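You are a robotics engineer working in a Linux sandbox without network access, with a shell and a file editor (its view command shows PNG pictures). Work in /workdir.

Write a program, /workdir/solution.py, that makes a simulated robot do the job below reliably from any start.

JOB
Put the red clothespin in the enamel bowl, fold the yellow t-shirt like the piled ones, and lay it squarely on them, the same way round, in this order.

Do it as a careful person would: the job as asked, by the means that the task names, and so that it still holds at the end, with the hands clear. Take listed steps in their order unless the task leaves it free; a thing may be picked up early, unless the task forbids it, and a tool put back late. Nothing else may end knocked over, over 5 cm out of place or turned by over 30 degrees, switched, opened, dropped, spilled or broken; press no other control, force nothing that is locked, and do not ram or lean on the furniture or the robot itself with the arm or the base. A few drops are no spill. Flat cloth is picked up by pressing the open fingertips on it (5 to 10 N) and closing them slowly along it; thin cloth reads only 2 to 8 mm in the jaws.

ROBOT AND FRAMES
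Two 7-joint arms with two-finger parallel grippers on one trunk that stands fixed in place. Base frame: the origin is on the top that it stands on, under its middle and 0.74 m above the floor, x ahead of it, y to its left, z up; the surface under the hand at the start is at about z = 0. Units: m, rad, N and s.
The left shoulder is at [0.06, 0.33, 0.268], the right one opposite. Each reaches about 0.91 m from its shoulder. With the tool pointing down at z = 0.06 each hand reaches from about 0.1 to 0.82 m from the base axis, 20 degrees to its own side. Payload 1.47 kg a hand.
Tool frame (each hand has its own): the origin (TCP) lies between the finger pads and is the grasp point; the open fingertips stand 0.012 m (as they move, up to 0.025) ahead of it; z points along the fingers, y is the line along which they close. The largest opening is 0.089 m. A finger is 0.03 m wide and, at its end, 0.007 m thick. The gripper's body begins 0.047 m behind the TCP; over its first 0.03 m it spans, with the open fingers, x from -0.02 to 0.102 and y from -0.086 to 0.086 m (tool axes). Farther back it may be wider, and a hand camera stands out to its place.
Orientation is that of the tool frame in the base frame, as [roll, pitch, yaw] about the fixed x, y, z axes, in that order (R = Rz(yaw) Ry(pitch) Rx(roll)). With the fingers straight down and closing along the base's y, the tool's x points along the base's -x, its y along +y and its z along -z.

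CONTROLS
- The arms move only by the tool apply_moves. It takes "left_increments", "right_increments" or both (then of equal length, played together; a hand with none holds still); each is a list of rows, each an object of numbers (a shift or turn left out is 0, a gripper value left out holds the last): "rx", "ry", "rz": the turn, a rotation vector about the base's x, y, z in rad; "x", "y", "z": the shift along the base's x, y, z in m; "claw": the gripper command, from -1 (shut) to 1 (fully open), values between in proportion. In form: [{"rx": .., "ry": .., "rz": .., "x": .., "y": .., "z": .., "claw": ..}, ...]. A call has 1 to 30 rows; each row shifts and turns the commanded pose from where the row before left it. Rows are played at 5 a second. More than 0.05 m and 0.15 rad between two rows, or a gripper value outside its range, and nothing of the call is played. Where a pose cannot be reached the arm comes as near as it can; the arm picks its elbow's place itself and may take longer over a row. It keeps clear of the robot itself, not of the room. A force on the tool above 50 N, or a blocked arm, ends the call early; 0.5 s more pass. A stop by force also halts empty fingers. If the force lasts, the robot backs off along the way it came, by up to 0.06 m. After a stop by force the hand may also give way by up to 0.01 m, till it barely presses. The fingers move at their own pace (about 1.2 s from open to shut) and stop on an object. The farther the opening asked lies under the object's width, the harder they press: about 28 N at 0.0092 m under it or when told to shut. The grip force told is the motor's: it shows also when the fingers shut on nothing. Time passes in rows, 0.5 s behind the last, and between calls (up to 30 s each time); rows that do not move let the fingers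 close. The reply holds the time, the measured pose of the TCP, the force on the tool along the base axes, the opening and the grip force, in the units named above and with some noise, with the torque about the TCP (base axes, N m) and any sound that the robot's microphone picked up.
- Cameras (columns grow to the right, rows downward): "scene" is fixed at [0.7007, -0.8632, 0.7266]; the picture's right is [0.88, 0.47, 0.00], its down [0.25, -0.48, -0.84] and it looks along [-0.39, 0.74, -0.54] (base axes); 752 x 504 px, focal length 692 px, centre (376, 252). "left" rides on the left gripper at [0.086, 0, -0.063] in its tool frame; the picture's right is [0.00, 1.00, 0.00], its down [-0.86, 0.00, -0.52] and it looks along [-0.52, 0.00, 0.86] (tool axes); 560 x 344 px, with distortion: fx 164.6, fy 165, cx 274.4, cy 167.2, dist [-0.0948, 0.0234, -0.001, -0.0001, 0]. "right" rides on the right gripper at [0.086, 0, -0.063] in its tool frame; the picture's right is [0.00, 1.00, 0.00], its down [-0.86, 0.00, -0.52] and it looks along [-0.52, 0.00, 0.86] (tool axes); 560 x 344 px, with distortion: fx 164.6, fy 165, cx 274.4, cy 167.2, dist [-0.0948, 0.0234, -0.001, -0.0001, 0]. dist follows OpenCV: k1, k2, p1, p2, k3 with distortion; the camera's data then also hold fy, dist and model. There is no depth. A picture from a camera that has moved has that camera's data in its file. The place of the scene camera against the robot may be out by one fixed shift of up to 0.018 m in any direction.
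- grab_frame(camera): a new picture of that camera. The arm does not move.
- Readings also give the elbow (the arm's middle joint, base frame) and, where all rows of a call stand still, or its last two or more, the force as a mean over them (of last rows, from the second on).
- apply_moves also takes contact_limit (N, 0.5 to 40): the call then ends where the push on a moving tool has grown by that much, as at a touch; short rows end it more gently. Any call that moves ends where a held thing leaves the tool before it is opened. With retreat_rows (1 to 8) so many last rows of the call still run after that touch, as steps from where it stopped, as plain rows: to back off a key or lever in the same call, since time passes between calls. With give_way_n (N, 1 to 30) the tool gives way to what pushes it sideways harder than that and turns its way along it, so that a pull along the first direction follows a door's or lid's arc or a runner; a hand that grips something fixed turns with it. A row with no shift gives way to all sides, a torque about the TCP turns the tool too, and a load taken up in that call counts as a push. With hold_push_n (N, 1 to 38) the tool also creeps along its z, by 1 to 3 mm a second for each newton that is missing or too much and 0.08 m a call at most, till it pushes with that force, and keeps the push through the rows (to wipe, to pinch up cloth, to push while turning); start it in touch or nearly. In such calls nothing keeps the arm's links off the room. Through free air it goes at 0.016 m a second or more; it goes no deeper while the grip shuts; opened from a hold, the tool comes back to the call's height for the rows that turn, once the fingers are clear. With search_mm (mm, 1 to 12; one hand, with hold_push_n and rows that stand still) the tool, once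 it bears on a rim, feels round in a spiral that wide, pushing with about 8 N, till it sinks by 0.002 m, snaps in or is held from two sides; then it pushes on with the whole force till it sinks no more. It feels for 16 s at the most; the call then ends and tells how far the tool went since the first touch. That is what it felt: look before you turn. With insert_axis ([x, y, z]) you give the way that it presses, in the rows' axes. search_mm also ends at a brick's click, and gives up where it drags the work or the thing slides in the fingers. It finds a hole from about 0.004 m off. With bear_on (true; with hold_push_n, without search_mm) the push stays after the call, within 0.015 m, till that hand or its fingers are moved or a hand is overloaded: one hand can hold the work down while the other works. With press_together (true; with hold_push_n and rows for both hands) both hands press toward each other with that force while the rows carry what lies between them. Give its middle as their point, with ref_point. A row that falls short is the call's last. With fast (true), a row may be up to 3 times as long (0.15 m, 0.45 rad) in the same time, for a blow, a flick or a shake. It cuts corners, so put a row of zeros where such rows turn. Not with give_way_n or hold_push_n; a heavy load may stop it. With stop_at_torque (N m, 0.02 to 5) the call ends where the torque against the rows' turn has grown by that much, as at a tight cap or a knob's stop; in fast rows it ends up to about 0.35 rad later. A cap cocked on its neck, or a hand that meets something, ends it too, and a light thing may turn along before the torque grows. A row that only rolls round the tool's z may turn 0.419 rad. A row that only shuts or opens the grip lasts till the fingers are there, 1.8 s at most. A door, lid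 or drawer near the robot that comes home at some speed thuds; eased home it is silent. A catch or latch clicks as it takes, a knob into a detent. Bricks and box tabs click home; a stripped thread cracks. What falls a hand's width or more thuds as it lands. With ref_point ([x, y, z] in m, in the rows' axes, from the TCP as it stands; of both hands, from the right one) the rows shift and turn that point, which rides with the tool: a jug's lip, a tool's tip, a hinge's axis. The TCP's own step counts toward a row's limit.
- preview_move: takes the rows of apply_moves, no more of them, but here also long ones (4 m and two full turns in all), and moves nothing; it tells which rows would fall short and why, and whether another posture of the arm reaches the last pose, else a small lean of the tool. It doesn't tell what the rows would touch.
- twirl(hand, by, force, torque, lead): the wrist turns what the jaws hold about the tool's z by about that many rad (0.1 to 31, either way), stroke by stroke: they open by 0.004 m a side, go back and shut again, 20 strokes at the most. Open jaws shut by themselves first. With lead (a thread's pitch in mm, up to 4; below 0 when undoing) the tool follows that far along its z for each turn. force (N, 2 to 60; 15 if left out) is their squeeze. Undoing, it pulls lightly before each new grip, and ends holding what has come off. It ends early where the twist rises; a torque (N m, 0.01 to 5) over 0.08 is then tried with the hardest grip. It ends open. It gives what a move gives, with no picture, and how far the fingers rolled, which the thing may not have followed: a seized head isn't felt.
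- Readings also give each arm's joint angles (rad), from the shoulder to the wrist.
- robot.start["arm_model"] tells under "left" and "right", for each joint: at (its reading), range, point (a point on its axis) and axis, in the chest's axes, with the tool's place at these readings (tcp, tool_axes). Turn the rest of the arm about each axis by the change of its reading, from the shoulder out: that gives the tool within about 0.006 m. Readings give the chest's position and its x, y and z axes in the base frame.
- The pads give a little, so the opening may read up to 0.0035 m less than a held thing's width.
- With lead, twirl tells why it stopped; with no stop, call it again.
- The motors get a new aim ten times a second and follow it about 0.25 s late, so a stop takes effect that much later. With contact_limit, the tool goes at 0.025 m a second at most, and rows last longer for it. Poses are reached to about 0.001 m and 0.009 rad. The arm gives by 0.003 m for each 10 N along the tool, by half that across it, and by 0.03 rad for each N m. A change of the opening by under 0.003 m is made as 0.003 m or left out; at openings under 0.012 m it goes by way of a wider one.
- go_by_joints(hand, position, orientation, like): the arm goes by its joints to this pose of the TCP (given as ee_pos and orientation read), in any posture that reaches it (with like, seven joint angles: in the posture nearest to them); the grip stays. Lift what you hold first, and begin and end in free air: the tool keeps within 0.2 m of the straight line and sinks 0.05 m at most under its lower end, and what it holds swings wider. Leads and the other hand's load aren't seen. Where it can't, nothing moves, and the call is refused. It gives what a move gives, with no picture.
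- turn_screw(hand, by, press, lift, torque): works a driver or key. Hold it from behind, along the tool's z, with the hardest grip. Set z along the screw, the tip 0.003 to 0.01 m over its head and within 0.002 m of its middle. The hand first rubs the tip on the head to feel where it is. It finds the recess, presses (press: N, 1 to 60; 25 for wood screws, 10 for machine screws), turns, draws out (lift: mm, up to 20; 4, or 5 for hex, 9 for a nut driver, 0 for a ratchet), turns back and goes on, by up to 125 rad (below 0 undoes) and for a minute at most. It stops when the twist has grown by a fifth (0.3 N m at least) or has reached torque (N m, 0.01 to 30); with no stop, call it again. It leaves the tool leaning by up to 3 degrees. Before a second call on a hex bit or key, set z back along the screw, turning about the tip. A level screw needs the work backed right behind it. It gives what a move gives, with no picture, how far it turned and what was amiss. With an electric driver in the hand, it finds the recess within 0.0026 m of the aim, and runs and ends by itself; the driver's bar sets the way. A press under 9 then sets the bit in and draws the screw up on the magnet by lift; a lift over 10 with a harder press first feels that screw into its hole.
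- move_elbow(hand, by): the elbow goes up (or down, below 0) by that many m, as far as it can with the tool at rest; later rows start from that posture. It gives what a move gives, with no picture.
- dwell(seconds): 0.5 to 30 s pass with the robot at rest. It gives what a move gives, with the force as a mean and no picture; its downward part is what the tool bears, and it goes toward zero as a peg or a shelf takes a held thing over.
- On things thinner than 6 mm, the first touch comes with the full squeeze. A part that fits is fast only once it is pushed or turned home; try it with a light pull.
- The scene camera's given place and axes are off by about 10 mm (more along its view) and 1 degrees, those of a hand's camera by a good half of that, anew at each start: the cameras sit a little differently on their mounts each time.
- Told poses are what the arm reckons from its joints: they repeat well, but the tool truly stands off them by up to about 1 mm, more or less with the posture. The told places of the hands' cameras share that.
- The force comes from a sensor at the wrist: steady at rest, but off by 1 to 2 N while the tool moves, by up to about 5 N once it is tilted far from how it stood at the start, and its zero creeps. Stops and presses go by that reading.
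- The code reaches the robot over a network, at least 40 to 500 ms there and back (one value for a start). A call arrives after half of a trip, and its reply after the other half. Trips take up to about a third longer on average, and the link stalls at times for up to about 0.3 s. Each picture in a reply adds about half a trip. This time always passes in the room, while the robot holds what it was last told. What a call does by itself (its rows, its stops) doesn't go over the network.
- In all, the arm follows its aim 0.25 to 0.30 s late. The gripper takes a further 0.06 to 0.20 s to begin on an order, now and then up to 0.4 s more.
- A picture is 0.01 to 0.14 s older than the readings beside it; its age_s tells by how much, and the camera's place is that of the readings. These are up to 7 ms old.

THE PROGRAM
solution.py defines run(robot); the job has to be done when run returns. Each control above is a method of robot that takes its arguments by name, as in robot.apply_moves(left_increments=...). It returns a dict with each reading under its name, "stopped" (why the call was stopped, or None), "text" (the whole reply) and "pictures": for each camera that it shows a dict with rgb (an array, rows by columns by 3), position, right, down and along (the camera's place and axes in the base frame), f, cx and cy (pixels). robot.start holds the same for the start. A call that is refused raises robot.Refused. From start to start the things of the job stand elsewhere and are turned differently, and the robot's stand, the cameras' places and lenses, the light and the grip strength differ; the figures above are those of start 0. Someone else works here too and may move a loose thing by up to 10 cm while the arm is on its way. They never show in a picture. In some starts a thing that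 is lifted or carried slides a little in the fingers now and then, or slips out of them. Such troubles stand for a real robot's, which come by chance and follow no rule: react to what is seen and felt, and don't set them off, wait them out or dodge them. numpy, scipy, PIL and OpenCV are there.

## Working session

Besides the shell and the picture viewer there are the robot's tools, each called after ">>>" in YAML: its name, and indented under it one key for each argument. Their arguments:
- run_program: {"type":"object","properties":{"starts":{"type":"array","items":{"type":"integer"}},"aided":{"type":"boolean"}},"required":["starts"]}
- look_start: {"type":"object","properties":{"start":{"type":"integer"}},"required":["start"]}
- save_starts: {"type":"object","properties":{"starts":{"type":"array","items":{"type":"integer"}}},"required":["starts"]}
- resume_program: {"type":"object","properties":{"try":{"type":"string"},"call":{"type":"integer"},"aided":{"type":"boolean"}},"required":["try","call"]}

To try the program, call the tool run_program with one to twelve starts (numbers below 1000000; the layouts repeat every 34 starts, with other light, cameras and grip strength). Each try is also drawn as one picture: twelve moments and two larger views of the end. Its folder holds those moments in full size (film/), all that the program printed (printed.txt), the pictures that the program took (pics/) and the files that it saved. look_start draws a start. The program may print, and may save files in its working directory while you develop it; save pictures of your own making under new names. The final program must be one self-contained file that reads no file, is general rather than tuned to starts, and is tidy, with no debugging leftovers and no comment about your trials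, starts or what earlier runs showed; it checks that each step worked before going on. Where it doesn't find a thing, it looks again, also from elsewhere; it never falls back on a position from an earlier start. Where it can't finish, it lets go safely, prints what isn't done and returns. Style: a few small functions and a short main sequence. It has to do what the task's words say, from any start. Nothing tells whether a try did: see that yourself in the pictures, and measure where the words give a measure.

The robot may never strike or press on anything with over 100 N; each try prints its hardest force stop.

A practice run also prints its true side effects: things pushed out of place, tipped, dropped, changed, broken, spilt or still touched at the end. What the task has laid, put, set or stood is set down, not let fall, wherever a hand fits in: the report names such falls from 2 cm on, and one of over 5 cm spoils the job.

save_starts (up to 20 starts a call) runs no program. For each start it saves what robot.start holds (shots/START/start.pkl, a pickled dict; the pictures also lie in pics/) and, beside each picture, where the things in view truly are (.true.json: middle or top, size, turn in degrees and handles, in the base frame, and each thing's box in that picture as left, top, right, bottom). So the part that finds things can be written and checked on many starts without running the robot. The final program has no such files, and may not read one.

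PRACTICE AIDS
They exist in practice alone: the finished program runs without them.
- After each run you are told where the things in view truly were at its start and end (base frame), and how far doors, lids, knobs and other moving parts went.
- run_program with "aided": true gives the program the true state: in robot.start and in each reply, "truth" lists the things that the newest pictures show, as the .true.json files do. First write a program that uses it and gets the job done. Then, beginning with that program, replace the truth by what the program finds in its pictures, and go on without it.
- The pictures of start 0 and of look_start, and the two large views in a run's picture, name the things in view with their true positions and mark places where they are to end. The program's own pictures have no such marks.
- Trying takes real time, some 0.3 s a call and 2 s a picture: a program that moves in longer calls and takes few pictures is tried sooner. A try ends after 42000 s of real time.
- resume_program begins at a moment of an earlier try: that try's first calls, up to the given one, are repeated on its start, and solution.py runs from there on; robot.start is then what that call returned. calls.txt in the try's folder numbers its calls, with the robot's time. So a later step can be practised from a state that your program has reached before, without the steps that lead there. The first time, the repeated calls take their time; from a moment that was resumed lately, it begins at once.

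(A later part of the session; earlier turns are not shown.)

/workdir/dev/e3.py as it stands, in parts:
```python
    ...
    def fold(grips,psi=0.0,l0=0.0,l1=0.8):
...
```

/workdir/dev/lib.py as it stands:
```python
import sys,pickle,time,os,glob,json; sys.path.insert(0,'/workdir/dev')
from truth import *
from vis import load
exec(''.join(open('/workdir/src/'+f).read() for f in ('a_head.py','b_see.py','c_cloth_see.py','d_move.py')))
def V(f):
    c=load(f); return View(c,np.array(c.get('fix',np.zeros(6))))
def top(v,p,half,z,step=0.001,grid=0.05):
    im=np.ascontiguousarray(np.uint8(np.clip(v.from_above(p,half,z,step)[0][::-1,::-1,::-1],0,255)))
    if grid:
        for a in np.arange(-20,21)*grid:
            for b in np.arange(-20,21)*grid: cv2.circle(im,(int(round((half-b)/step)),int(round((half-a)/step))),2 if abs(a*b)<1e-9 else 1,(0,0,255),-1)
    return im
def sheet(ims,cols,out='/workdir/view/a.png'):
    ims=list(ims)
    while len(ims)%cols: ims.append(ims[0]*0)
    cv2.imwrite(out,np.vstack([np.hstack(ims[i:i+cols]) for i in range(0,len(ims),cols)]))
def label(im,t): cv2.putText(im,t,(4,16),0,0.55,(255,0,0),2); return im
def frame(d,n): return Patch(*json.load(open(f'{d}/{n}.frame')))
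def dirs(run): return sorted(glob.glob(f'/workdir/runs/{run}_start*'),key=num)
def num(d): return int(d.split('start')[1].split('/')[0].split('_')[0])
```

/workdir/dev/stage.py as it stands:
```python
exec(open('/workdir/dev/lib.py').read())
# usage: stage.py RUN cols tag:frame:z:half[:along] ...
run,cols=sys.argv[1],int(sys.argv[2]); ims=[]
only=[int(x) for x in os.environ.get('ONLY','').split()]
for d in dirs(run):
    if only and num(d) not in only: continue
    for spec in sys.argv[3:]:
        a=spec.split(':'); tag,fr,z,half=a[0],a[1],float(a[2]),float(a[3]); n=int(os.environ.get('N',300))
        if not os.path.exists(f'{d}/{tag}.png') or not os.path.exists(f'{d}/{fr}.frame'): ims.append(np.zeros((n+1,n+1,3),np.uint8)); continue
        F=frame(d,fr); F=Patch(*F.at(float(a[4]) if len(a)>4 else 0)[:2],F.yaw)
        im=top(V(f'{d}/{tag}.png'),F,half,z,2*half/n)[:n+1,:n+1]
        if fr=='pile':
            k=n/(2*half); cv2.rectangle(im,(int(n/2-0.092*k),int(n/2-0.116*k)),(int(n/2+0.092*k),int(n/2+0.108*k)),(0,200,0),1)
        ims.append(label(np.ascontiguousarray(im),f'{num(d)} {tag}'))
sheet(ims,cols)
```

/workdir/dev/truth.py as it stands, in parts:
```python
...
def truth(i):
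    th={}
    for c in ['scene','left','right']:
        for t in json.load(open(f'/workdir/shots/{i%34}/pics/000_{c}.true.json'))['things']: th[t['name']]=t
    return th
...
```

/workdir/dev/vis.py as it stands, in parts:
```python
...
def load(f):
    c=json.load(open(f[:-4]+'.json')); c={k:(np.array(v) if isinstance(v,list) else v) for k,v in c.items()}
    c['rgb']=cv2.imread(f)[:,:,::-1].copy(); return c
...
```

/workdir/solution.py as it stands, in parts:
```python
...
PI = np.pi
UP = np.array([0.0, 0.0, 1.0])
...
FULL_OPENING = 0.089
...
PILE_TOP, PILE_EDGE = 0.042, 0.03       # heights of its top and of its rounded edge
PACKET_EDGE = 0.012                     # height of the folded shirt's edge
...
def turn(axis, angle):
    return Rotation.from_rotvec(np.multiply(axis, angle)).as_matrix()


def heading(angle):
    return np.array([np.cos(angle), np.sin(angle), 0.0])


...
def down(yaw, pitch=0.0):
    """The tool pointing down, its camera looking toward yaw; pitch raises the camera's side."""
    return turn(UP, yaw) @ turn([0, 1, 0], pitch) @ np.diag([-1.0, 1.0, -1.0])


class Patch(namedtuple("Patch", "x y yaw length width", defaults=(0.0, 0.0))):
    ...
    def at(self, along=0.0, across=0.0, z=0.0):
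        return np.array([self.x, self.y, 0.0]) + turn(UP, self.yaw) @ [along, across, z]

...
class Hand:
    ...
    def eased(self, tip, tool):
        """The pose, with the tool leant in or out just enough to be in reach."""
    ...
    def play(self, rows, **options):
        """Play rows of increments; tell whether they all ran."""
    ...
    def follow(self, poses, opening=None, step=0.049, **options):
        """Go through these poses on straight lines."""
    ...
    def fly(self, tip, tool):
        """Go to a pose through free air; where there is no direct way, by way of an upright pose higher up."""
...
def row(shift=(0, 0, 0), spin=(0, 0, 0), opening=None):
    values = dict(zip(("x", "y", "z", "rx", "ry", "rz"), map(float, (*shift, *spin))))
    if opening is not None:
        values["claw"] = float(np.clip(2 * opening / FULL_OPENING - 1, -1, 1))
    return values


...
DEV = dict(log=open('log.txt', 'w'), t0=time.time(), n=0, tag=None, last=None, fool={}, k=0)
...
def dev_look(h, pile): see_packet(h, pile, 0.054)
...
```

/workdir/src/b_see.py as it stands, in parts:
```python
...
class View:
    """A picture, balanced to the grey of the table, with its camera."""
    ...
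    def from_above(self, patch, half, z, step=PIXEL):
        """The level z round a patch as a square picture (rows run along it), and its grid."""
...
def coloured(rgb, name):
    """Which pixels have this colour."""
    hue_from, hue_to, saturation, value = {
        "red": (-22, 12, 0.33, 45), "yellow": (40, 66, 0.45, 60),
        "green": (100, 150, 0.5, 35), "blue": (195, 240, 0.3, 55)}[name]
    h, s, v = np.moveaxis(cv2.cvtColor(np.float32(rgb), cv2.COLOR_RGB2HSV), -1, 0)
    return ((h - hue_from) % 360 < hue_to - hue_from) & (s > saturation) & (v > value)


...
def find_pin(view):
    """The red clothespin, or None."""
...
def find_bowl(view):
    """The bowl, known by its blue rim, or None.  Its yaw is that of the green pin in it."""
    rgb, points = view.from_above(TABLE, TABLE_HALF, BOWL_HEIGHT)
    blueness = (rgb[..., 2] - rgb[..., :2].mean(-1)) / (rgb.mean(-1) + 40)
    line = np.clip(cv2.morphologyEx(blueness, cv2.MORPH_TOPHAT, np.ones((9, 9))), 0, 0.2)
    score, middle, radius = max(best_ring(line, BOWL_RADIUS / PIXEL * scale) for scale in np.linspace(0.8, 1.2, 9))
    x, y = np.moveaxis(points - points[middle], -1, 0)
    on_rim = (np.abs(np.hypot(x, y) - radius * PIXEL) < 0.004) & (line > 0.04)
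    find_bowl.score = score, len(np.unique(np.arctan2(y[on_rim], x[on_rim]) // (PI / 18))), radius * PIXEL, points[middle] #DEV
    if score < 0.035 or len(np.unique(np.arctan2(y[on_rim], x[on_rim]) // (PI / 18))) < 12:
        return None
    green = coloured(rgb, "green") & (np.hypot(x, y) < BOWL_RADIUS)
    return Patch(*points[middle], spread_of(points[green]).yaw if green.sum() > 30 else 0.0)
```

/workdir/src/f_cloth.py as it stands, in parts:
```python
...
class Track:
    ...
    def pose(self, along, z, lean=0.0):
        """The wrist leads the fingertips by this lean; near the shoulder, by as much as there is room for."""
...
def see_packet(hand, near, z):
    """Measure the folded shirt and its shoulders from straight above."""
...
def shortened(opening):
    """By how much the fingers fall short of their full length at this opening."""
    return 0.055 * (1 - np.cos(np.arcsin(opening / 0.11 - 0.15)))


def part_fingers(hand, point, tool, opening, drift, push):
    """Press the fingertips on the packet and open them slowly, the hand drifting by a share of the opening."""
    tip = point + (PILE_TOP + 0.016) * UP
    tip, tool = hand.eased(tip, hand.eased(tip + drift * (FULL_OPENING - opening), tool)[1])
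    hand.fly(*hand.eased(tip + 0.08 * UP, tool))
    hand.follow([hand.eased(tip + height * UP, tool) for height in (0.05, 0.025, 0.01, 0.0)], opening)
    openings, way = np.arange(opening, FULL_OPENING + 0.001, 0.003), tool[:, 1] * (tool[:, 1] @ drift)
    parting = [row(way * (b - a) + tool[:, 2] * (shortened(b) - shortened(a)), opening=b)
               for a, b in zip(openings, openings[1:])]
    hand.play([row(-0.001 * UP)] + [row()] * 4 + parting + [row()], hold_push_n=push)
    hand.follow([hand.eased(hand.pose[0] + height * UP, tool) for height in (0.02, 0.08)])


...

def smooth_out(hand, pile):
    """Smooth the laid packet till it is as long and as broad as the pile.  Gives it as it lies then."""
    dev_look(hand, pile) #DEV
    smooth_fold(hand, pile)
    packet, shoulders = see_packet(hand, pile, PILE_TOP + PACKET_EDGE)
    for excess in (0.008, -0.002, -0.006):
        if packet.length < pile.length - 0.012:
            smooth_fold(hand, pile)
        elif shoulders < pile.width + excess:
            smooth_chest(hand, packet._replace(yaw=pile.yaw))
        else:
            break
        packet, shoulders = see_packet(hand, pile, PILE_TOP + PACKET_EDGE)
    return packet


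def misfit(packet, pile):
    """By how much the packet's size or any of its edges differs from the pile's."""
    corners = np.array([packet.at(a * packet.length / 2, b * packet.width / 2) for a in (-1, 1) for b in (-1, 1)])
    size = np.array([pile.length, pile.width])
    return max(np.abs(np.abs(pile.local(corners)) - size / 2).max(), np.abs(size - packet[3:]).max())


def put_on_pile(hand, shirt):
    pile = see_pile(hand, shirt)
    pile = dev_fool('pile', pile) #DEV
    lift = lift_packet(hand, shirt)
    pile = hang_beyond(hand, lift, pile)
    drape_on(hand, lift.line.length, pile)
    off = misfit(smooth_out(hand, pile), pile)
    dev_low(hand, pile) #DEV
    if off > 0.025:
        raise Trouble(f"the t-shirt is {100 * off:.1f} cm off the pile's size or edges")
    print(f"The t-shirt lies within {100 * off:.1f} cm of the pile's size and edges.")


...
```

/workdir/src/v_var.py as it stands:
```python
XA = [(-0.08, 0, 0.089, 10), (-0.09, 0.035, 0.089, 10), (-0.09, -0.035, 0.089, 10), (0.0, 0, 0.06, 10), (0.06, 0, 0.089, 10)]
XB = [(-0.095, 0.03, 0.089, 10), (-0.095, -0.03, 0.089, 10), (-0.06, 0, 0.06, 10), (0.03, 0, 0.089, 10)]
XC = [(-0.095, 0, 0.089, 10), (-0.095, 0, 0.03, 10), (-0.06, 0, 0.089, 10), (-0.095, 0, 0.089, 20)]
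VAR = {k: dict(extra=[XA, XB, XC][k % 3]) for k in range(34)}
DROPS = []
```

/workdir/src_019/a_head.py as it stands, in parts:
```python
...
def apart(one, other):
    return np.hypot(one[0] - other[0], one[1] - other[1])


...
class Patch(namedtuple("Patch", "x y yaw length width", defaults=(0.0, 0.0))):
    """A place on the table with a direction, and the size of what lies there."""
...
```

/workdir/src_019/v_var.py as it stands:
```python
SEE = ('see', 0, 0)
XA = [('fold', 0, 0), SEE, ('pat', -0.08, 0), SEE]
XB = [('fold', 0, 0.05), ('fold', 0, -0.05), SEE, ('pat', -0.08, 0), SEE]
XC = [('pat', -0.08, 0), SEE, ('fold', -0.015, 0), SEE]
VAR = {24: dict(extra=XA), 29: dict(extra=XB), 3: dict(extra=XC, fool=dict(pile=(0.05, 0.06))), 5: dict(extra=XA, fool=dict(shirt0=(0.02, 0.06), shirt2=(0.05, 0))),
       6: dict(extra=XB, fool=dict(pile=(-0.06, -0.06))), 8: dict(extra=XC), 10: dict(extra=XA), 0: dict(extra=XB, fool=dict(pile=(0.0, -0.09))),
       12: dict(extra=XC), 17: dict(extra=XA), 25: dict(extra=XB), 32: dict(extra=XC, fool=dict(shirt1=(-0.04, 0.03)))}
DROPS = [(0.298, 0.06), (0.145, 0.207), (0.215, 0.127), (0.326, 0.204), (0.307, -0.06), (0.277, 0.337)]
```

>>> save_starts:
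  starts: [1020,1021,1022,1023,1024,1025,1026,1027,1028,1029,1030,1031,1032,1033,1034,1035,1036,1037,1038,1039]

```text
shots/1020: start.pkl, pics/000_scene.true.json, pics/000_right.true.json, pics/000_left.true.json
shots/1021: start.pkl, pics/000_scene.true.json, pics/000_right.true.json, pics/000_left.true.json
shots/1022: start.pkl, pics/000_scene.true.json, pics/000_right.true.json, pics/000_left.true.json
shots/1023: start.pkl, pics/000_scene.true.json, pics/000_right.true.json, pics/000_left.true.json
shots/1024: start.pkl, pics/000_scene.true.json, pics/000_right.true.json, pics/000_left.true.json
shots/1025: start.pkl, pics/000_scene.true.json, pics/000_right.true.json, pics/000_left.true.json
shots/1026: start.pkl, pics/000_scene.true.json, pics/000_right.true.json, pics/000_left.true.json
shots/1027: start.pkl, pics/000_scene.true.json, pics/000_right.true.json, pics/000_left.true.json
shots/1028: start.pkl, pics/000_scene.true.json, pics/000_right.true.json, pics/000_left.true.json
shots/1029: start.pkl, pics/000_scene.true.json, pics/000_right.true.json, pics/000_left.true.json
shots/1030: start.pkl, pics/000_scene.true.json, pics/000_right.true.json, pics/000_left.true.json
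shots/1031: start.pkl, pics/000_scene.true.json, pics/000_right.true.json, pics/000_left.true.json
shots/1032: start.pkl, pics/000_scene.true.json, pics/000_right.true.json, pics/000_left.true.json
shots/1033: start.pkl, pics/000_scene.true.json, pics/000_right.true.json, pics/000_left.true.json
shots/1034: start.pkl, pics/000_scene.true.json, pics/000_right.true.json, pics/000_left.true.json
shots/1035: start.pkl, pics/000_scene.true.json, pics/000_right.true.json, pics/000_left.true.json
shots/1036: start.pkl, pics/000_scene.true.json, pics/000_right.true.json, pics/000_left.true.json
shots/1037: start.pkl, pics/000_scene.true.json, pics/000_right.true.json, pics/000_left.true.json
shots/1038: start.pkl, pics/000_scene.true.json, pics/000_right.true.json, pics/000_left.true.json
shots/1039: start.pkl, pics/000_scene.true.json, pics/000_right.true.json, pics/000_left.true.json
```

>>> save_starts:
  starts: [1040,1041,1042,1043,1044,1045,1046,1047,1048,1049,1050,1051,1052,1053,1054,1055,1056,1057,1058,1059]

```text
shots/1040: start.pkl, pics/000_scene.true.json, pics/000_right.true.json, pics/000_left.true.json
shots/1041: start.pkl, pics/000_scene.true.json, pics/000_right.true.json, pics/000_left.true.json
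shots/1042: start.pkl, pics/000_scene.true.json, pics/000_right.true.json, pics/000_left.true.json
shots/1043: start.pkl, pics/000_scene.true.json, pics/000_right.true.json, pics/000_left.true.json
shots/1044: start.pkl, pics/000_scene.true.json, pics/000_right.true.json, pics/000_left.true.json
shots/1045: start.pkl, pics/000_scene.true.json, pics/000_right.true.json, pics/000_left.true.json
shots/1046: start.pkl, pics/000_scene.true.json, pics/000_right.true.json, pics/000_left.true.json
shots/1047: start.pkl, pics/000_scene.true.json, pics/000_right.true.json, pics/000_left.true.json
shots/1048: start.pkl, pics/000_scene.true.json, pics/000_right.true.json, pics/000_left.true.json
shots/1049: start.pkl, pics/000_scene.true.json, pics/000_right.true.json, pics/000_left.true.json
shots/1050: start.pkl, pics/000_scene.true.json, pics/000_right.true.json, pics/000_left.true.json
shots/1051: start.pkl, pics/000_scene.true.json, pics/000_right.true.json, pics/000_left.true.json
shots/1052: start.pkl, pics/000_scene.true.json, pics/000_right.true.json, pics/000_left.true.json
shots/1053: start.pkl, pics/000_scene.true.json, pics/000_right.true.json, pics/000_left.true.json
shots/1054: start.pkl, pics/000_scene.true.json, pics/000_right.true.json, pics/000_left.true.json
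shots/1055: start.pkl, pics/000_scene.true.json, pics/000_right.true.json, pics/000_left.true.json
shots/1056: start.pkl, pics/000_scene.true.json, pics/000_right.true.json, pics/000_left.true.json
shots/1057: start.pkl, pics/000_scene.true.json, pics/000_right.true.json, pics/000_left.true.json
shots/1058: start.pkl, pics/000_scene.true.json, pics/000_right.true.json, pics/000_left.true.json
shots/1059: start.pkl, pics/000_scene.true.json, pics/000_right.true.json, pics/000_left.true.json
```

>>> save_starts:
  starts: [1060,1061,1062,1063,1064,1065,1066,1067,1068,1069,1070,1071,1072,1073,1074,1075,1076,1077,1078,1079]

```text
shots/1060: start.pkl, pics/000_scene.true.json, pics/000_right.true.json, pics/000_left.true.json
shots/1061: start.pkl, pics/000_scene.true.json, pics/000_right.true.json, pics/000_left.true.json
shots/1062: start.pkl, pics/000_scene.true.json, pics/000_right.true.json, pics/000_left.true.json
shots/1063: start.pkl, pics/000_scene.true.json, pics/000_right.true.json, pics/000_left.true.json
shots/1064: start.pkl, pics/000_scene.true.json, pics/000_right.true.json, pics/000_left.true.json
shots/1065: start.pkl, pics/000_scene.true.json, pics/000_right.true.json, pics/000_left.true.json
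shots/1066: start.pkl, pics/000_scene.true.json, pics/000_right.true.json, pics/000_left.true.json
shots/1067: start.pkl, pics/000_scene.true.json, pics/000_right.true.json, pics/000_left.true.json
shots/1068: start.pkl, pics/000_scene.true.json, pics/000_right.true.json, pics/000_left.true.json
shots/1069: start.pkl, pics/000_scene.true.json, pics/000_right.true.json, pics/000_left.true.json
shots/1070: start.pkl, pics/000_scene.true.json, pics/000_right.true.json, pics/000_left.true.json
shots/1071: start.pkl, pics/000_scene.true.json, pics/000_right.true.json, pics/000_left.true.json
shots/1072: start.pkl, pics/000_scene.true.json, pics/000_right.true.json, pics/000_left.true.json
shots/1073: start.pkl, pics/000_scene.true.json, pics/000_right.true.json, pics/000_left.true.json
shots/1074: start.pkl, pics/000_scene.true.json, pics/000_right.true.json, pics/000_left.true.json
shots/1075: start.pkl, pics/000_scene.true.json, pics/000_right.true.json, pics/000_left.true.json
shots/1076: start.pkl, pics/000_scene.true.json, pics/000_right.true.json, pics/000_left.true.json
shots/1077: start.pkl, pics/000_scene.true.json, pics/000_right.true.json, pics/000_left.true.json
shots/1078: start.pkl, pics/000_scene.true.json, pics/000_right.true.json, pics/000_left.true.json
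shots/1079: start.pkl, pics/000_scene.true.json, pics/000_right.true.json, pics/000_left.true.json
```

```bash
cd /workdir && cat > dev/t_bowl2.py <<'EOF'
exec(open('/workdir/dev/lib.py').read())
import re
res=[]
def one(name,v,i):
    b=find_bowl(v); sc,n,r,m=find_bowl.score; t=truth(i)['enamel bowl']['centre']
    res.append((name,sc,n,r,apart(m,t)))
for s in sorted(map(int,os.listdir('shots'))):
    st=pickle.load(open(f'shots/{s}/start.pkl','rb'))
    for c in ('scene','left','right'): one(f'{s}{c}',View(st['pictures'][c]),s)
for run in ('023','019','018'):
  for d in dirs(run):
    for l in open(d+'/log.txt'):
        m=re.match(r'pic (\w+) (left|scene)',l)
        if m: one(f'{run}/{num(d)}/{m.group(1)}{m.group(2)}',V(f'{d}/{m.group(1)}.png'),num(d))
pickle.dump(res,open('/tmp/bowl.pkl','wb'))
EOF
time python3 dev/t_bowl2.py; python3 - <<'EOF'
import pickle,numpy as np
r=pickle.load(open('/tmp/bowl.pkl','rb'))
good=[x for x in r if x[4]<0.06]; bad=[x for x in r if x[4]>=0.06]
print(len(good),len(bad))
print('bad, highest:',[(x[0],round(float(x[1]),3),x[2],round(x[3],3),round(x[4],2)) for x in sorted(bad,key=lambda x:-x[1])[:14]])
print('good hist',np.histogram([x[1] for x in good],np.arange(0,0.16,0.01))[0])
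print('good low:',[(x[0],round(float(x[1]),3),x[2],round(x[4],3)) for x in sorted(good,key=lambda x:x[1]) if '/' in x[0]][:25])
print('radius',np.unique([round(x[3],4) for x in good if x[1]>0.05],return_counts=True))
EOF
```

```text
Still running in the background as job /tmp/bash_jobs.1000/8924b20a0649 (pid 3892).
```

```bash
cat /tmp/bash_jobs.1000/8924b20a0649/stdout /tmp/bash_jobs.1000/8924b20a0649/stderr
```

```text
600 46
bad, highest: [('1053scene', 0.087, 37, np.float64(0.075), np.float64(0.07)), ('1047left', 0.034, 11, np.float64(0.057), np.float64(0.09)), ('1032right', 0.034, 14, np.float64(0.057), np.float64(0.77)), ('019/100/p03left', 0.031, 17, np.float64(0.057), np.float64(0.85)), ('1066right', 0.03, 13, np.float64(0.064), np.float64(0.68)), ('018/58/p04left', 0.03, 8, np.float64(0.057), np.float64(0.49)), ('023/124/p03left', 0.03, 14, np.float64(0.057), np.float64(0.4)), ('018/58/p05left', 0.03, 10, np.float64(0.06), np.float64(0.31)), ('019/92/p02left', 0.029, 20, np.float64(0.057), np.float64(0.09)), ('023/103/p04left', 0.029, 14, np.float64(0.057), np.float64(0.28)), ('019/68/p05left', 0.029, 19, np.float64(0.057), np.float64(0.08)), ('019/71/p05left', 0.029, 10, np.float64(0.057), np.float64(0.22)), ('023/106/p03left', 0.028, 25, np.float64(0.057), np.float64(0.17)), ('019/78/p15left', 0.027, 23, np.float64(0.057), np.float64(0.77))]
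good hist [ 0  2  6 27 33 55 41 42 65 73 97 80 43 24  9]
good low: [('023/103/p02left', 0.019, 15, np.float64(0.034)), ('019/71/p04left', 0.021, 13, np.float64(0.02)), ('023/103/p01left', 0.022, 20, np.float64(0.033)), ('018/58/p02left', 0.026, 21, np.float64(0.007)), ('019/76/p10left', 0.03, 19, np.float64(0.016)), ('019/92/p04left', 0.03, 16, np.float64(0.013)), ('018/58/p03left', 0.03, 19, np.float64(0.014)), ('018/67/p03left', 0.031, 9, np.float64(0.013)), ('019/93/p02left', 0.031, 23, np.float64(0.014)), ('018/53/p01scene', 0.031, 10, np.float64(0.023)), ('018/50/p02left', 0.032, 8, np.float64(0.019)), ('019/78/p04left', 0.032, 17, np.float64(0.015)), ('019/93/p03left', 0.032, 21, np.float64(0.033)), ('023/106/p02left', 0.036, 19, np.float64(0.005)), ('018/50/p00left', 0.036, 27, np.float64(0.01)), ('019/93/p11left', 0.037, 20, np.float64(0.016)), ('019/80/p02left', 0.038, 11, np.float64(0.014)), ('019/80/p08left', 0.038, 12, np.float64(0.017)), ('018/47/p04left', 0.039, 34, np.float64(0.006)), ('023/111/p03left', 0.041, 14, np.float64(0.026)), ('023/116/p03left', 0.043, 33, np.float64(0.015)), ('018/47/p02left', 0.043, 23, np.float64(0.02)), ('018/67/p00left', 0.043, 22, np.float64(0.023)), ('018/61/p03left', 0.043, 13, np.float64(0.01)), ('019/78/p03left', 0.044, 28, np.float64(0.016))]
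radius (array([0.0568, 0.0603, 0.0639, 0.0674, 0.071 , 0.0745, 0.0781, 0.0816]), array([  2,   5,  10,  89, 319,  86,  16,   5]))

real	10m23.966s
user	9m41.148s
sys	0m16.167s
```

```bash
cd /workdir && sed -i 's/if score < 0.035 or/if score < 0.04 or/' src/b_see.py && cat > dev/t_col.py <<'EOF'
exec(open('/workdir/dev/lib.py').read())
K=json.load(open('dev/piles.json')); R={'yellow':[],'blue':[],'red':[]}; pins=[]
for s in sorted(map(int,os.listdir('shots'))):
    st=pickle.load(open(f'shots/{s}/start.pkl','rb')); th=truth(s)
    for c in ('left','right','scene'):
        v=View(st['pictures'][c]); things={t['name']:t for t in json.load(open(f'shots/{s}/pics/000_{c}.true.json'))['things']}
        if c!='right':
            p=find_pin(v); t=th['red clothespin']
            pins.append((s,c,'red clothespin' in things,p and apart(p,t['centre']),p and p.length,p and p.width))
        if c=='scene': continue
        for name,key,half,z in (('yellow','yellow t-shirt',0.09,0.003),('blue','folded blue t-shirt',0.05,0.04)):
            if key in things:
                rgb=v.from_above(Patch(*things[key]['centre'][:2],0),half,z)[0]; hsv=cv2.cvtColor(np.float32(rgb),cv2.COLOR_RGB2HSV).reshape(-1,3)
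                hsv=hsv[(hsv[:,1]>0.25)&(hsv[:,2]>45)]
                if len(hsv)>0.7*rgb[...,0].size: R[name].append((s,c,*np.percentile(hsv[:,0],[5,95]),np.percentile(hsv[:,1],5),np.percentile(hsv[:,2],10)))
for k in ('yellow','blue'):
    a=np.array([r[2:] for r in R[k]]); print(k,len(a),'min',a.min(0).round(2),'p3',np.percentile(a,3,axis=0).round(2),'max',a.max(0).round(2))
for c in ('left','scene'):
    q=[p for p in pins if p[1]==c]; f=[p for p in q if p[3] is not None]
    print(c,len(q),'in view',sum(p[2] for p in q),'found',len(f),'worst',[(p[0],round(p[3],3)) for p in sorted(f,key=lambda p:-p[3])[:4]],'len',np.percentile([p[4] for p in f],[0,100]).round(3),'wid',np.percentile([p[5] for p in f],[0,100]).round(3))
print('none', [s for s in {p[0] for p in pins} if all(p[3] is None for p in pins if p[0]==s)])
EOF
time python3 dev/t_col.py;  N=240 python3 dev/stage.py 023 6 pack:strip2:0.012:0.16:0.33 e0:pile:0.054:0.16 final:pile:0.054:0.16
```

```text
yellow 174 min [ 45.12  46.87   0.49 152.86] p3 [ 45.71  47.12   0.59 163.18] max [ 54.72  60.62   0.68 208.88]
blue 18 min [214.34 216.64   0.38 126.9 ] p3 [214.37 216.79   0.39 127.24] max [216.79 219.02   0.52 165.55]
left 94 in view 94 found 33 worst [(1076, np.float64(0.014)), (1028, np.float64(0.012)), (1049, np.float64(0.011)), (17, np.float64(0.011))] len [0.071 0.082] wid [0.016 0.03 ]
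scene 94 in view 94 found 94 worst [(24, np.float64(0.05)), (1047, np.float64(0.049)), (1053, np.float64(0.047)), (1021, np.float64(0.047))] len [0.074 0.091] wid [0.016 0.038]
none []
real	1m2.635s
user	0m54.744s
sys	0m10.646s
```

View /workdir/view/a.png

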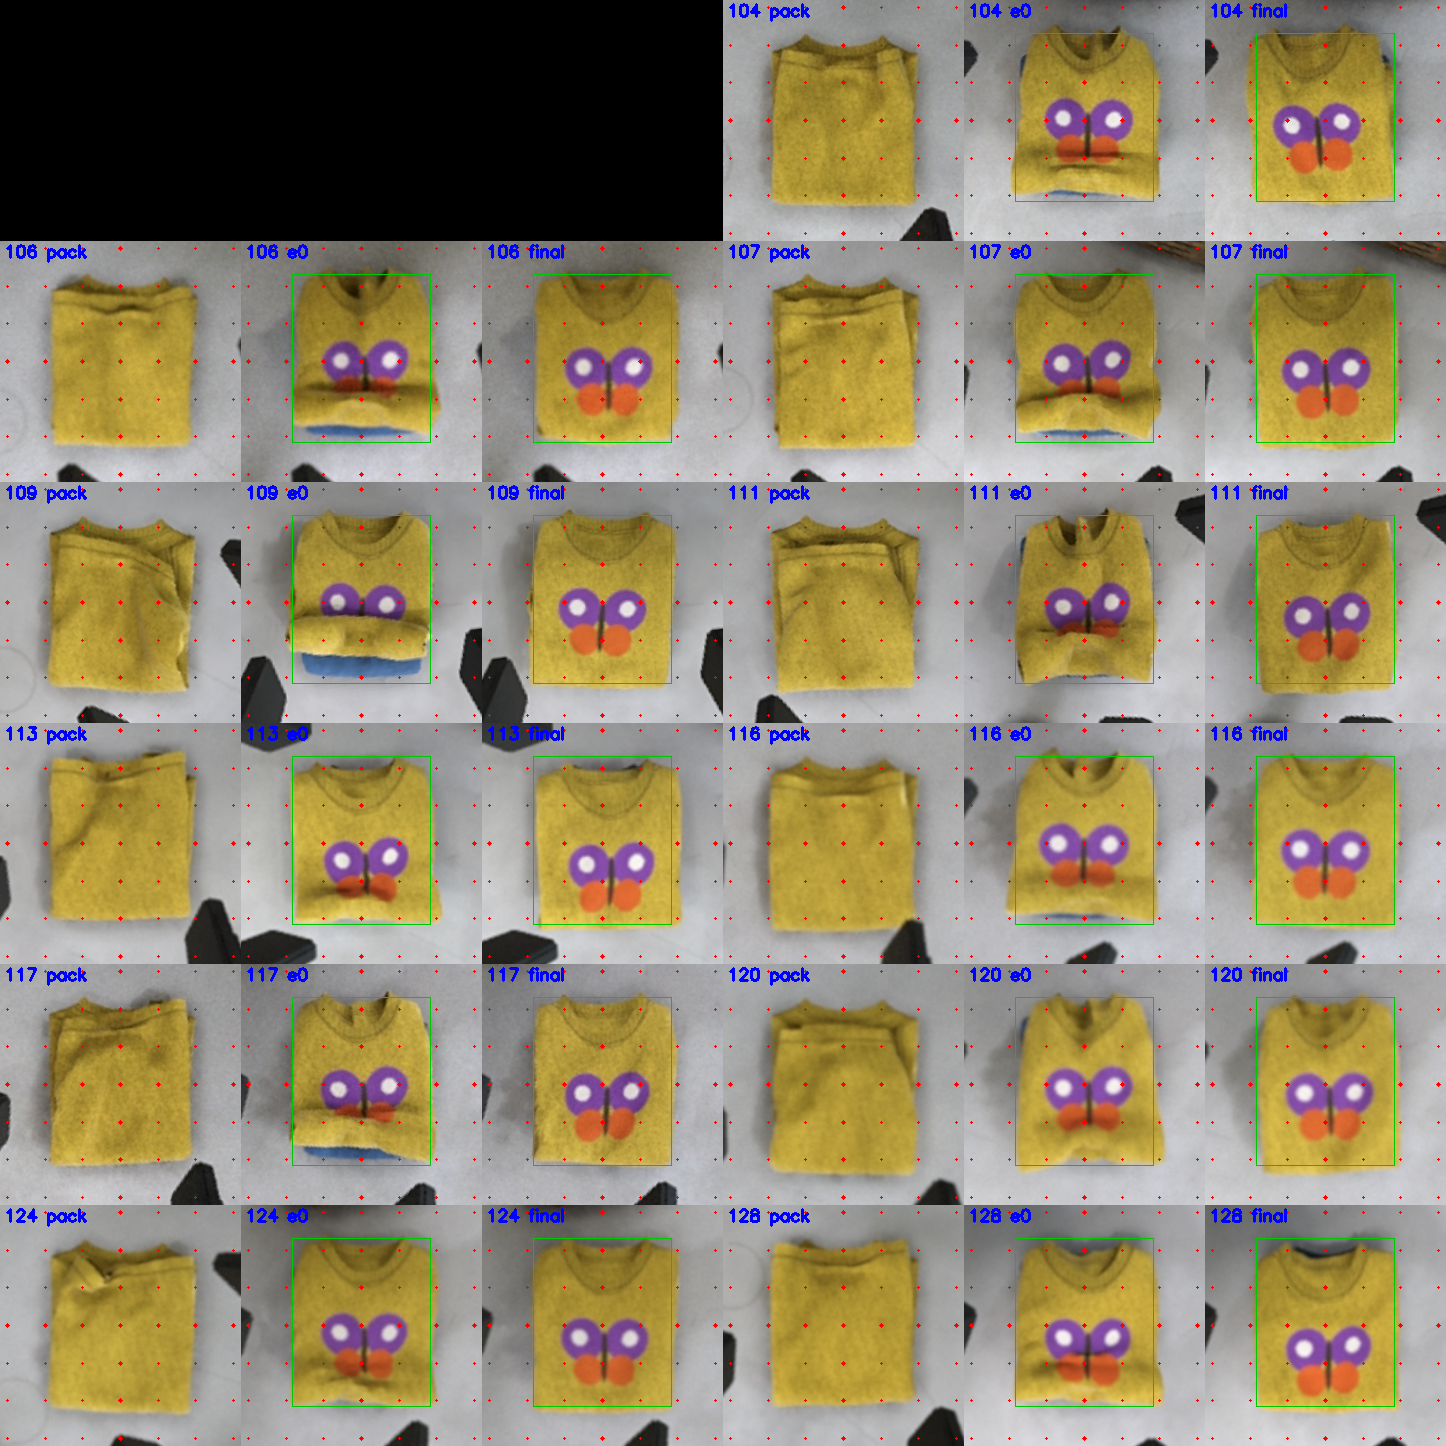

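```bash
cd /workdir && grep -h "play 7 {'hold_push_n': 10}" runs/023_start1{07,13,16,28}/log.txt | cut -c1-130 | head -8; python3 - <<'EOF'
p='src/f_cloth.py'; s=open(p).read()
old=s[s.index('def part_fingers'):s.index('def misfit(packet, pile)')]
new='''def press_on(hand, point, tool, opening, push, drift=np.zeros(3)):
    """Press the fingertips on the packet and open them slowly, the hand drifting by a share of the opening."""
    tip = point + (PILE_TOP + 0.016) * UP
    tip, tool = hand.eased(tip, hand.eased(tip + drift * (FULL_OPENING - opening), tool)[1])
    hand.fly(*hand.eased(tip + 0.08 * UP, tool))
    hand.follow([hand.eased(tip + height * UP, tool) for height in (0.05, 0.025, 0.01, 0.0)], opening)
    openings, way = np.arange(opening, FULL_OPENING + 0.001, 0.003), tool[:, 1] * (tool[:, 1] @ drift)
    parting = [row(way * (b - a) + tool[:, 2] * (shortened(b) - shortened(a)), opening=b)
               for a, b in zip(openings, openings[1:])]
    hand.play([row(-0.001 * UP)] + [row()] * 4 + (parting or [row()]) + [row()], hold_push_n=push)
    hand.follow([hand.eased(hand.pose[0] + height * UP, tool) for height in (0.02, 0.08)])


def smooth_fold(hand, pile):
    """Hold the packet down with one finger while the other one brushes out the bulge at its fold."""
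    tool = turn(heading(pile.yaw + PI / 2), 0.15) @ down(pile.yaw + PI / 2)
    press_on(hand, pile.at(), tool, opening=0.017, push=6, drift=-0.42 * heading(pile.yaw))


def smooth_chest(hand, packet):
    """Stroke the cloth below the collar to both sides, which draws out a pleat."""
    press_on(hand, packet.at(0.06), down(packet.yaw - PI), opening=0.03, push=2)


def pat_fold(hand, pile):
    """Press the packet's fold flat with the open fingers."""
    press_on(hand, pile.at(0.012 - pile.length / 2), down(pile.yaw - PI), opening=FULL_OPENING, push=10)


def smooth_out(hand, pile):
    """Smooth the laid packet till it is as long and as broad as the pile."""
    dev_look(hand, pile) #DEV
    smooth_fold(hand, pile)
    for excess in (0.008, -0.002, -0.006):
        packet, shoulders = see_packet(hand, pile, PILE_TOP + PACKET_EDGE)
        if packet.length < pile.length - 0.012:
            smooth_fold(hand, pile)
        elif shoulders < pile.width + excess:
            smooth_chest(hand, packet._replace(yaw=pile.yaw))
        else:
            break
    pat_fold(hand, pile)


'''
s=s.replace(old,new)
s=s.replace("    off = misfit(smooth_out(hand, pile), pile)\n","    smooth_out(hand, pile)\n    off = misfit(see_packet(hand, pile, PILE_TOP + PACKET_EDGE)[0], pile)\n")
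open(p,'w').write(s)
p='src/b_see.py'; s=open(p).read()
s=s.replace('"yellow": (40, 66, 0.45, 60)','"yellow": (40, 66, 0.42, 60)'); open(p,'w').write(s)
EOF
printf 'VAR = {}\nDROPS = []\n' > src/v_var.py
bash dev/final.sh; grep -nE 'dev_|DEV' solution.py; awk 'length>120{print FILENAME": "FNR}' solution.py; wc -l solution.py; python3 -m pyflakes solution.py 2>&1 | head; tail -c 200 solution.py | cat -A | tail -3; python3 dev/mock.py $(seq 0 33) 2>&1 | grep -vE '^start|clock|lies within' | head -30
python3 - <<'EOF'
import ast,re
s=open('/workdir/solution.py').read(); t=ast.parse(s)
names=[n.name for n in ast.walk(t) if isinstance(n,(ast.FunctionDef,ast.ClassDef))]+[x.id for n in t.body if isinstance(n,ast.Assign) for x in ast.walk(n.targets[0]) if isinstance(x,ast.Name)]
print('unused',[n for n in names if len(re.findall(r'\b'+n+r'\b',s))<2])
print('blank runs',re.findall(r'\n{4,}',s))
EOF
```

```text
[182.1 4537] R play 7 {'hold_push_n': 10} tip=[ 0.259 -0.662  0.038] z=[-0. -0. -1.] f=[-1.0, 0.3, 6.3] gap=0.0872 g=2.5 q=[-1.   
[188.4 4713] R play 7 {'hold_push_n': 10} tip=[ 0.26  -0.663  0.046] z=[ 0. -0. -1.] f=[-1.6, 1.2, 9.9] gap=0.0296 g=0.5 q=[-1.   
[194.8 4872] R play 7 {'hold_push_n': 10} tip=[ 0.293 -0.652  0.038] z=[ 0.   -0.01 -1.  ] f=[-1.5, 0.8, 8.1] gap=0.0891 g=0.6 q=[
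[184.6 4233] R play 7 {'hold_push_n': 10} tip=[ 0.614 -0.552  0.039] z=[-0.  0. -1.] f=[-0.4, 0.2, 5.8] gap=0.0872 g=1.7 q=[-0.4  
[191.4 4433] R play 7 {'hold_push_n': 10} tip=[ 0.616 -0.553  0.046] z=[ 0. -0. -1.] f=[-1.4, 0.1, 9.2] gap=0.0301 g=0.4 q=[-0.4  
[197.6 4614] R play 7 {'hold_push_n': 10} tip=[ 0.622 -0.519  0.038] z=[ 0. -0. -1.] f=[-1.1, 0.2, 5.1] gap=0.0888 g=0.2 q=[-0.3  
[180.0 4147] R play 7 {'hold_push_n': 10} tip=[ 0.638 -0.533  0.037] z=[ 0. -0. -1.] f=[-1.6, 0.2, 6.6] gap=0.0875 g=3.0 q=[-0.4  
[187.0 4365] R play 7 {'hold_push_n': 10} tip=[ 0.639 -0.535  0.045] z=[ 0.01 -0.   -1.  ] f=[-1.7, -0.2, 9.0] gap=0.03 g=0.4 q=[-
897 solution.py
python3.13: No module named pyflakes
        with suppress(robot.Refused):$
            hand.set_down()$
            hand.park()$
Still running in the background as job /tmp/bash_jobs.1000/762783105015 (pid 4071).
```

```bash
tail -n +14 /tmp/bash_jobs.1000/762783105015/stdout | cut -c1-200; cd /workdir; cp -r src src_023; cp solution.py final_023.py
```

```text
unused []
blank runs []
```

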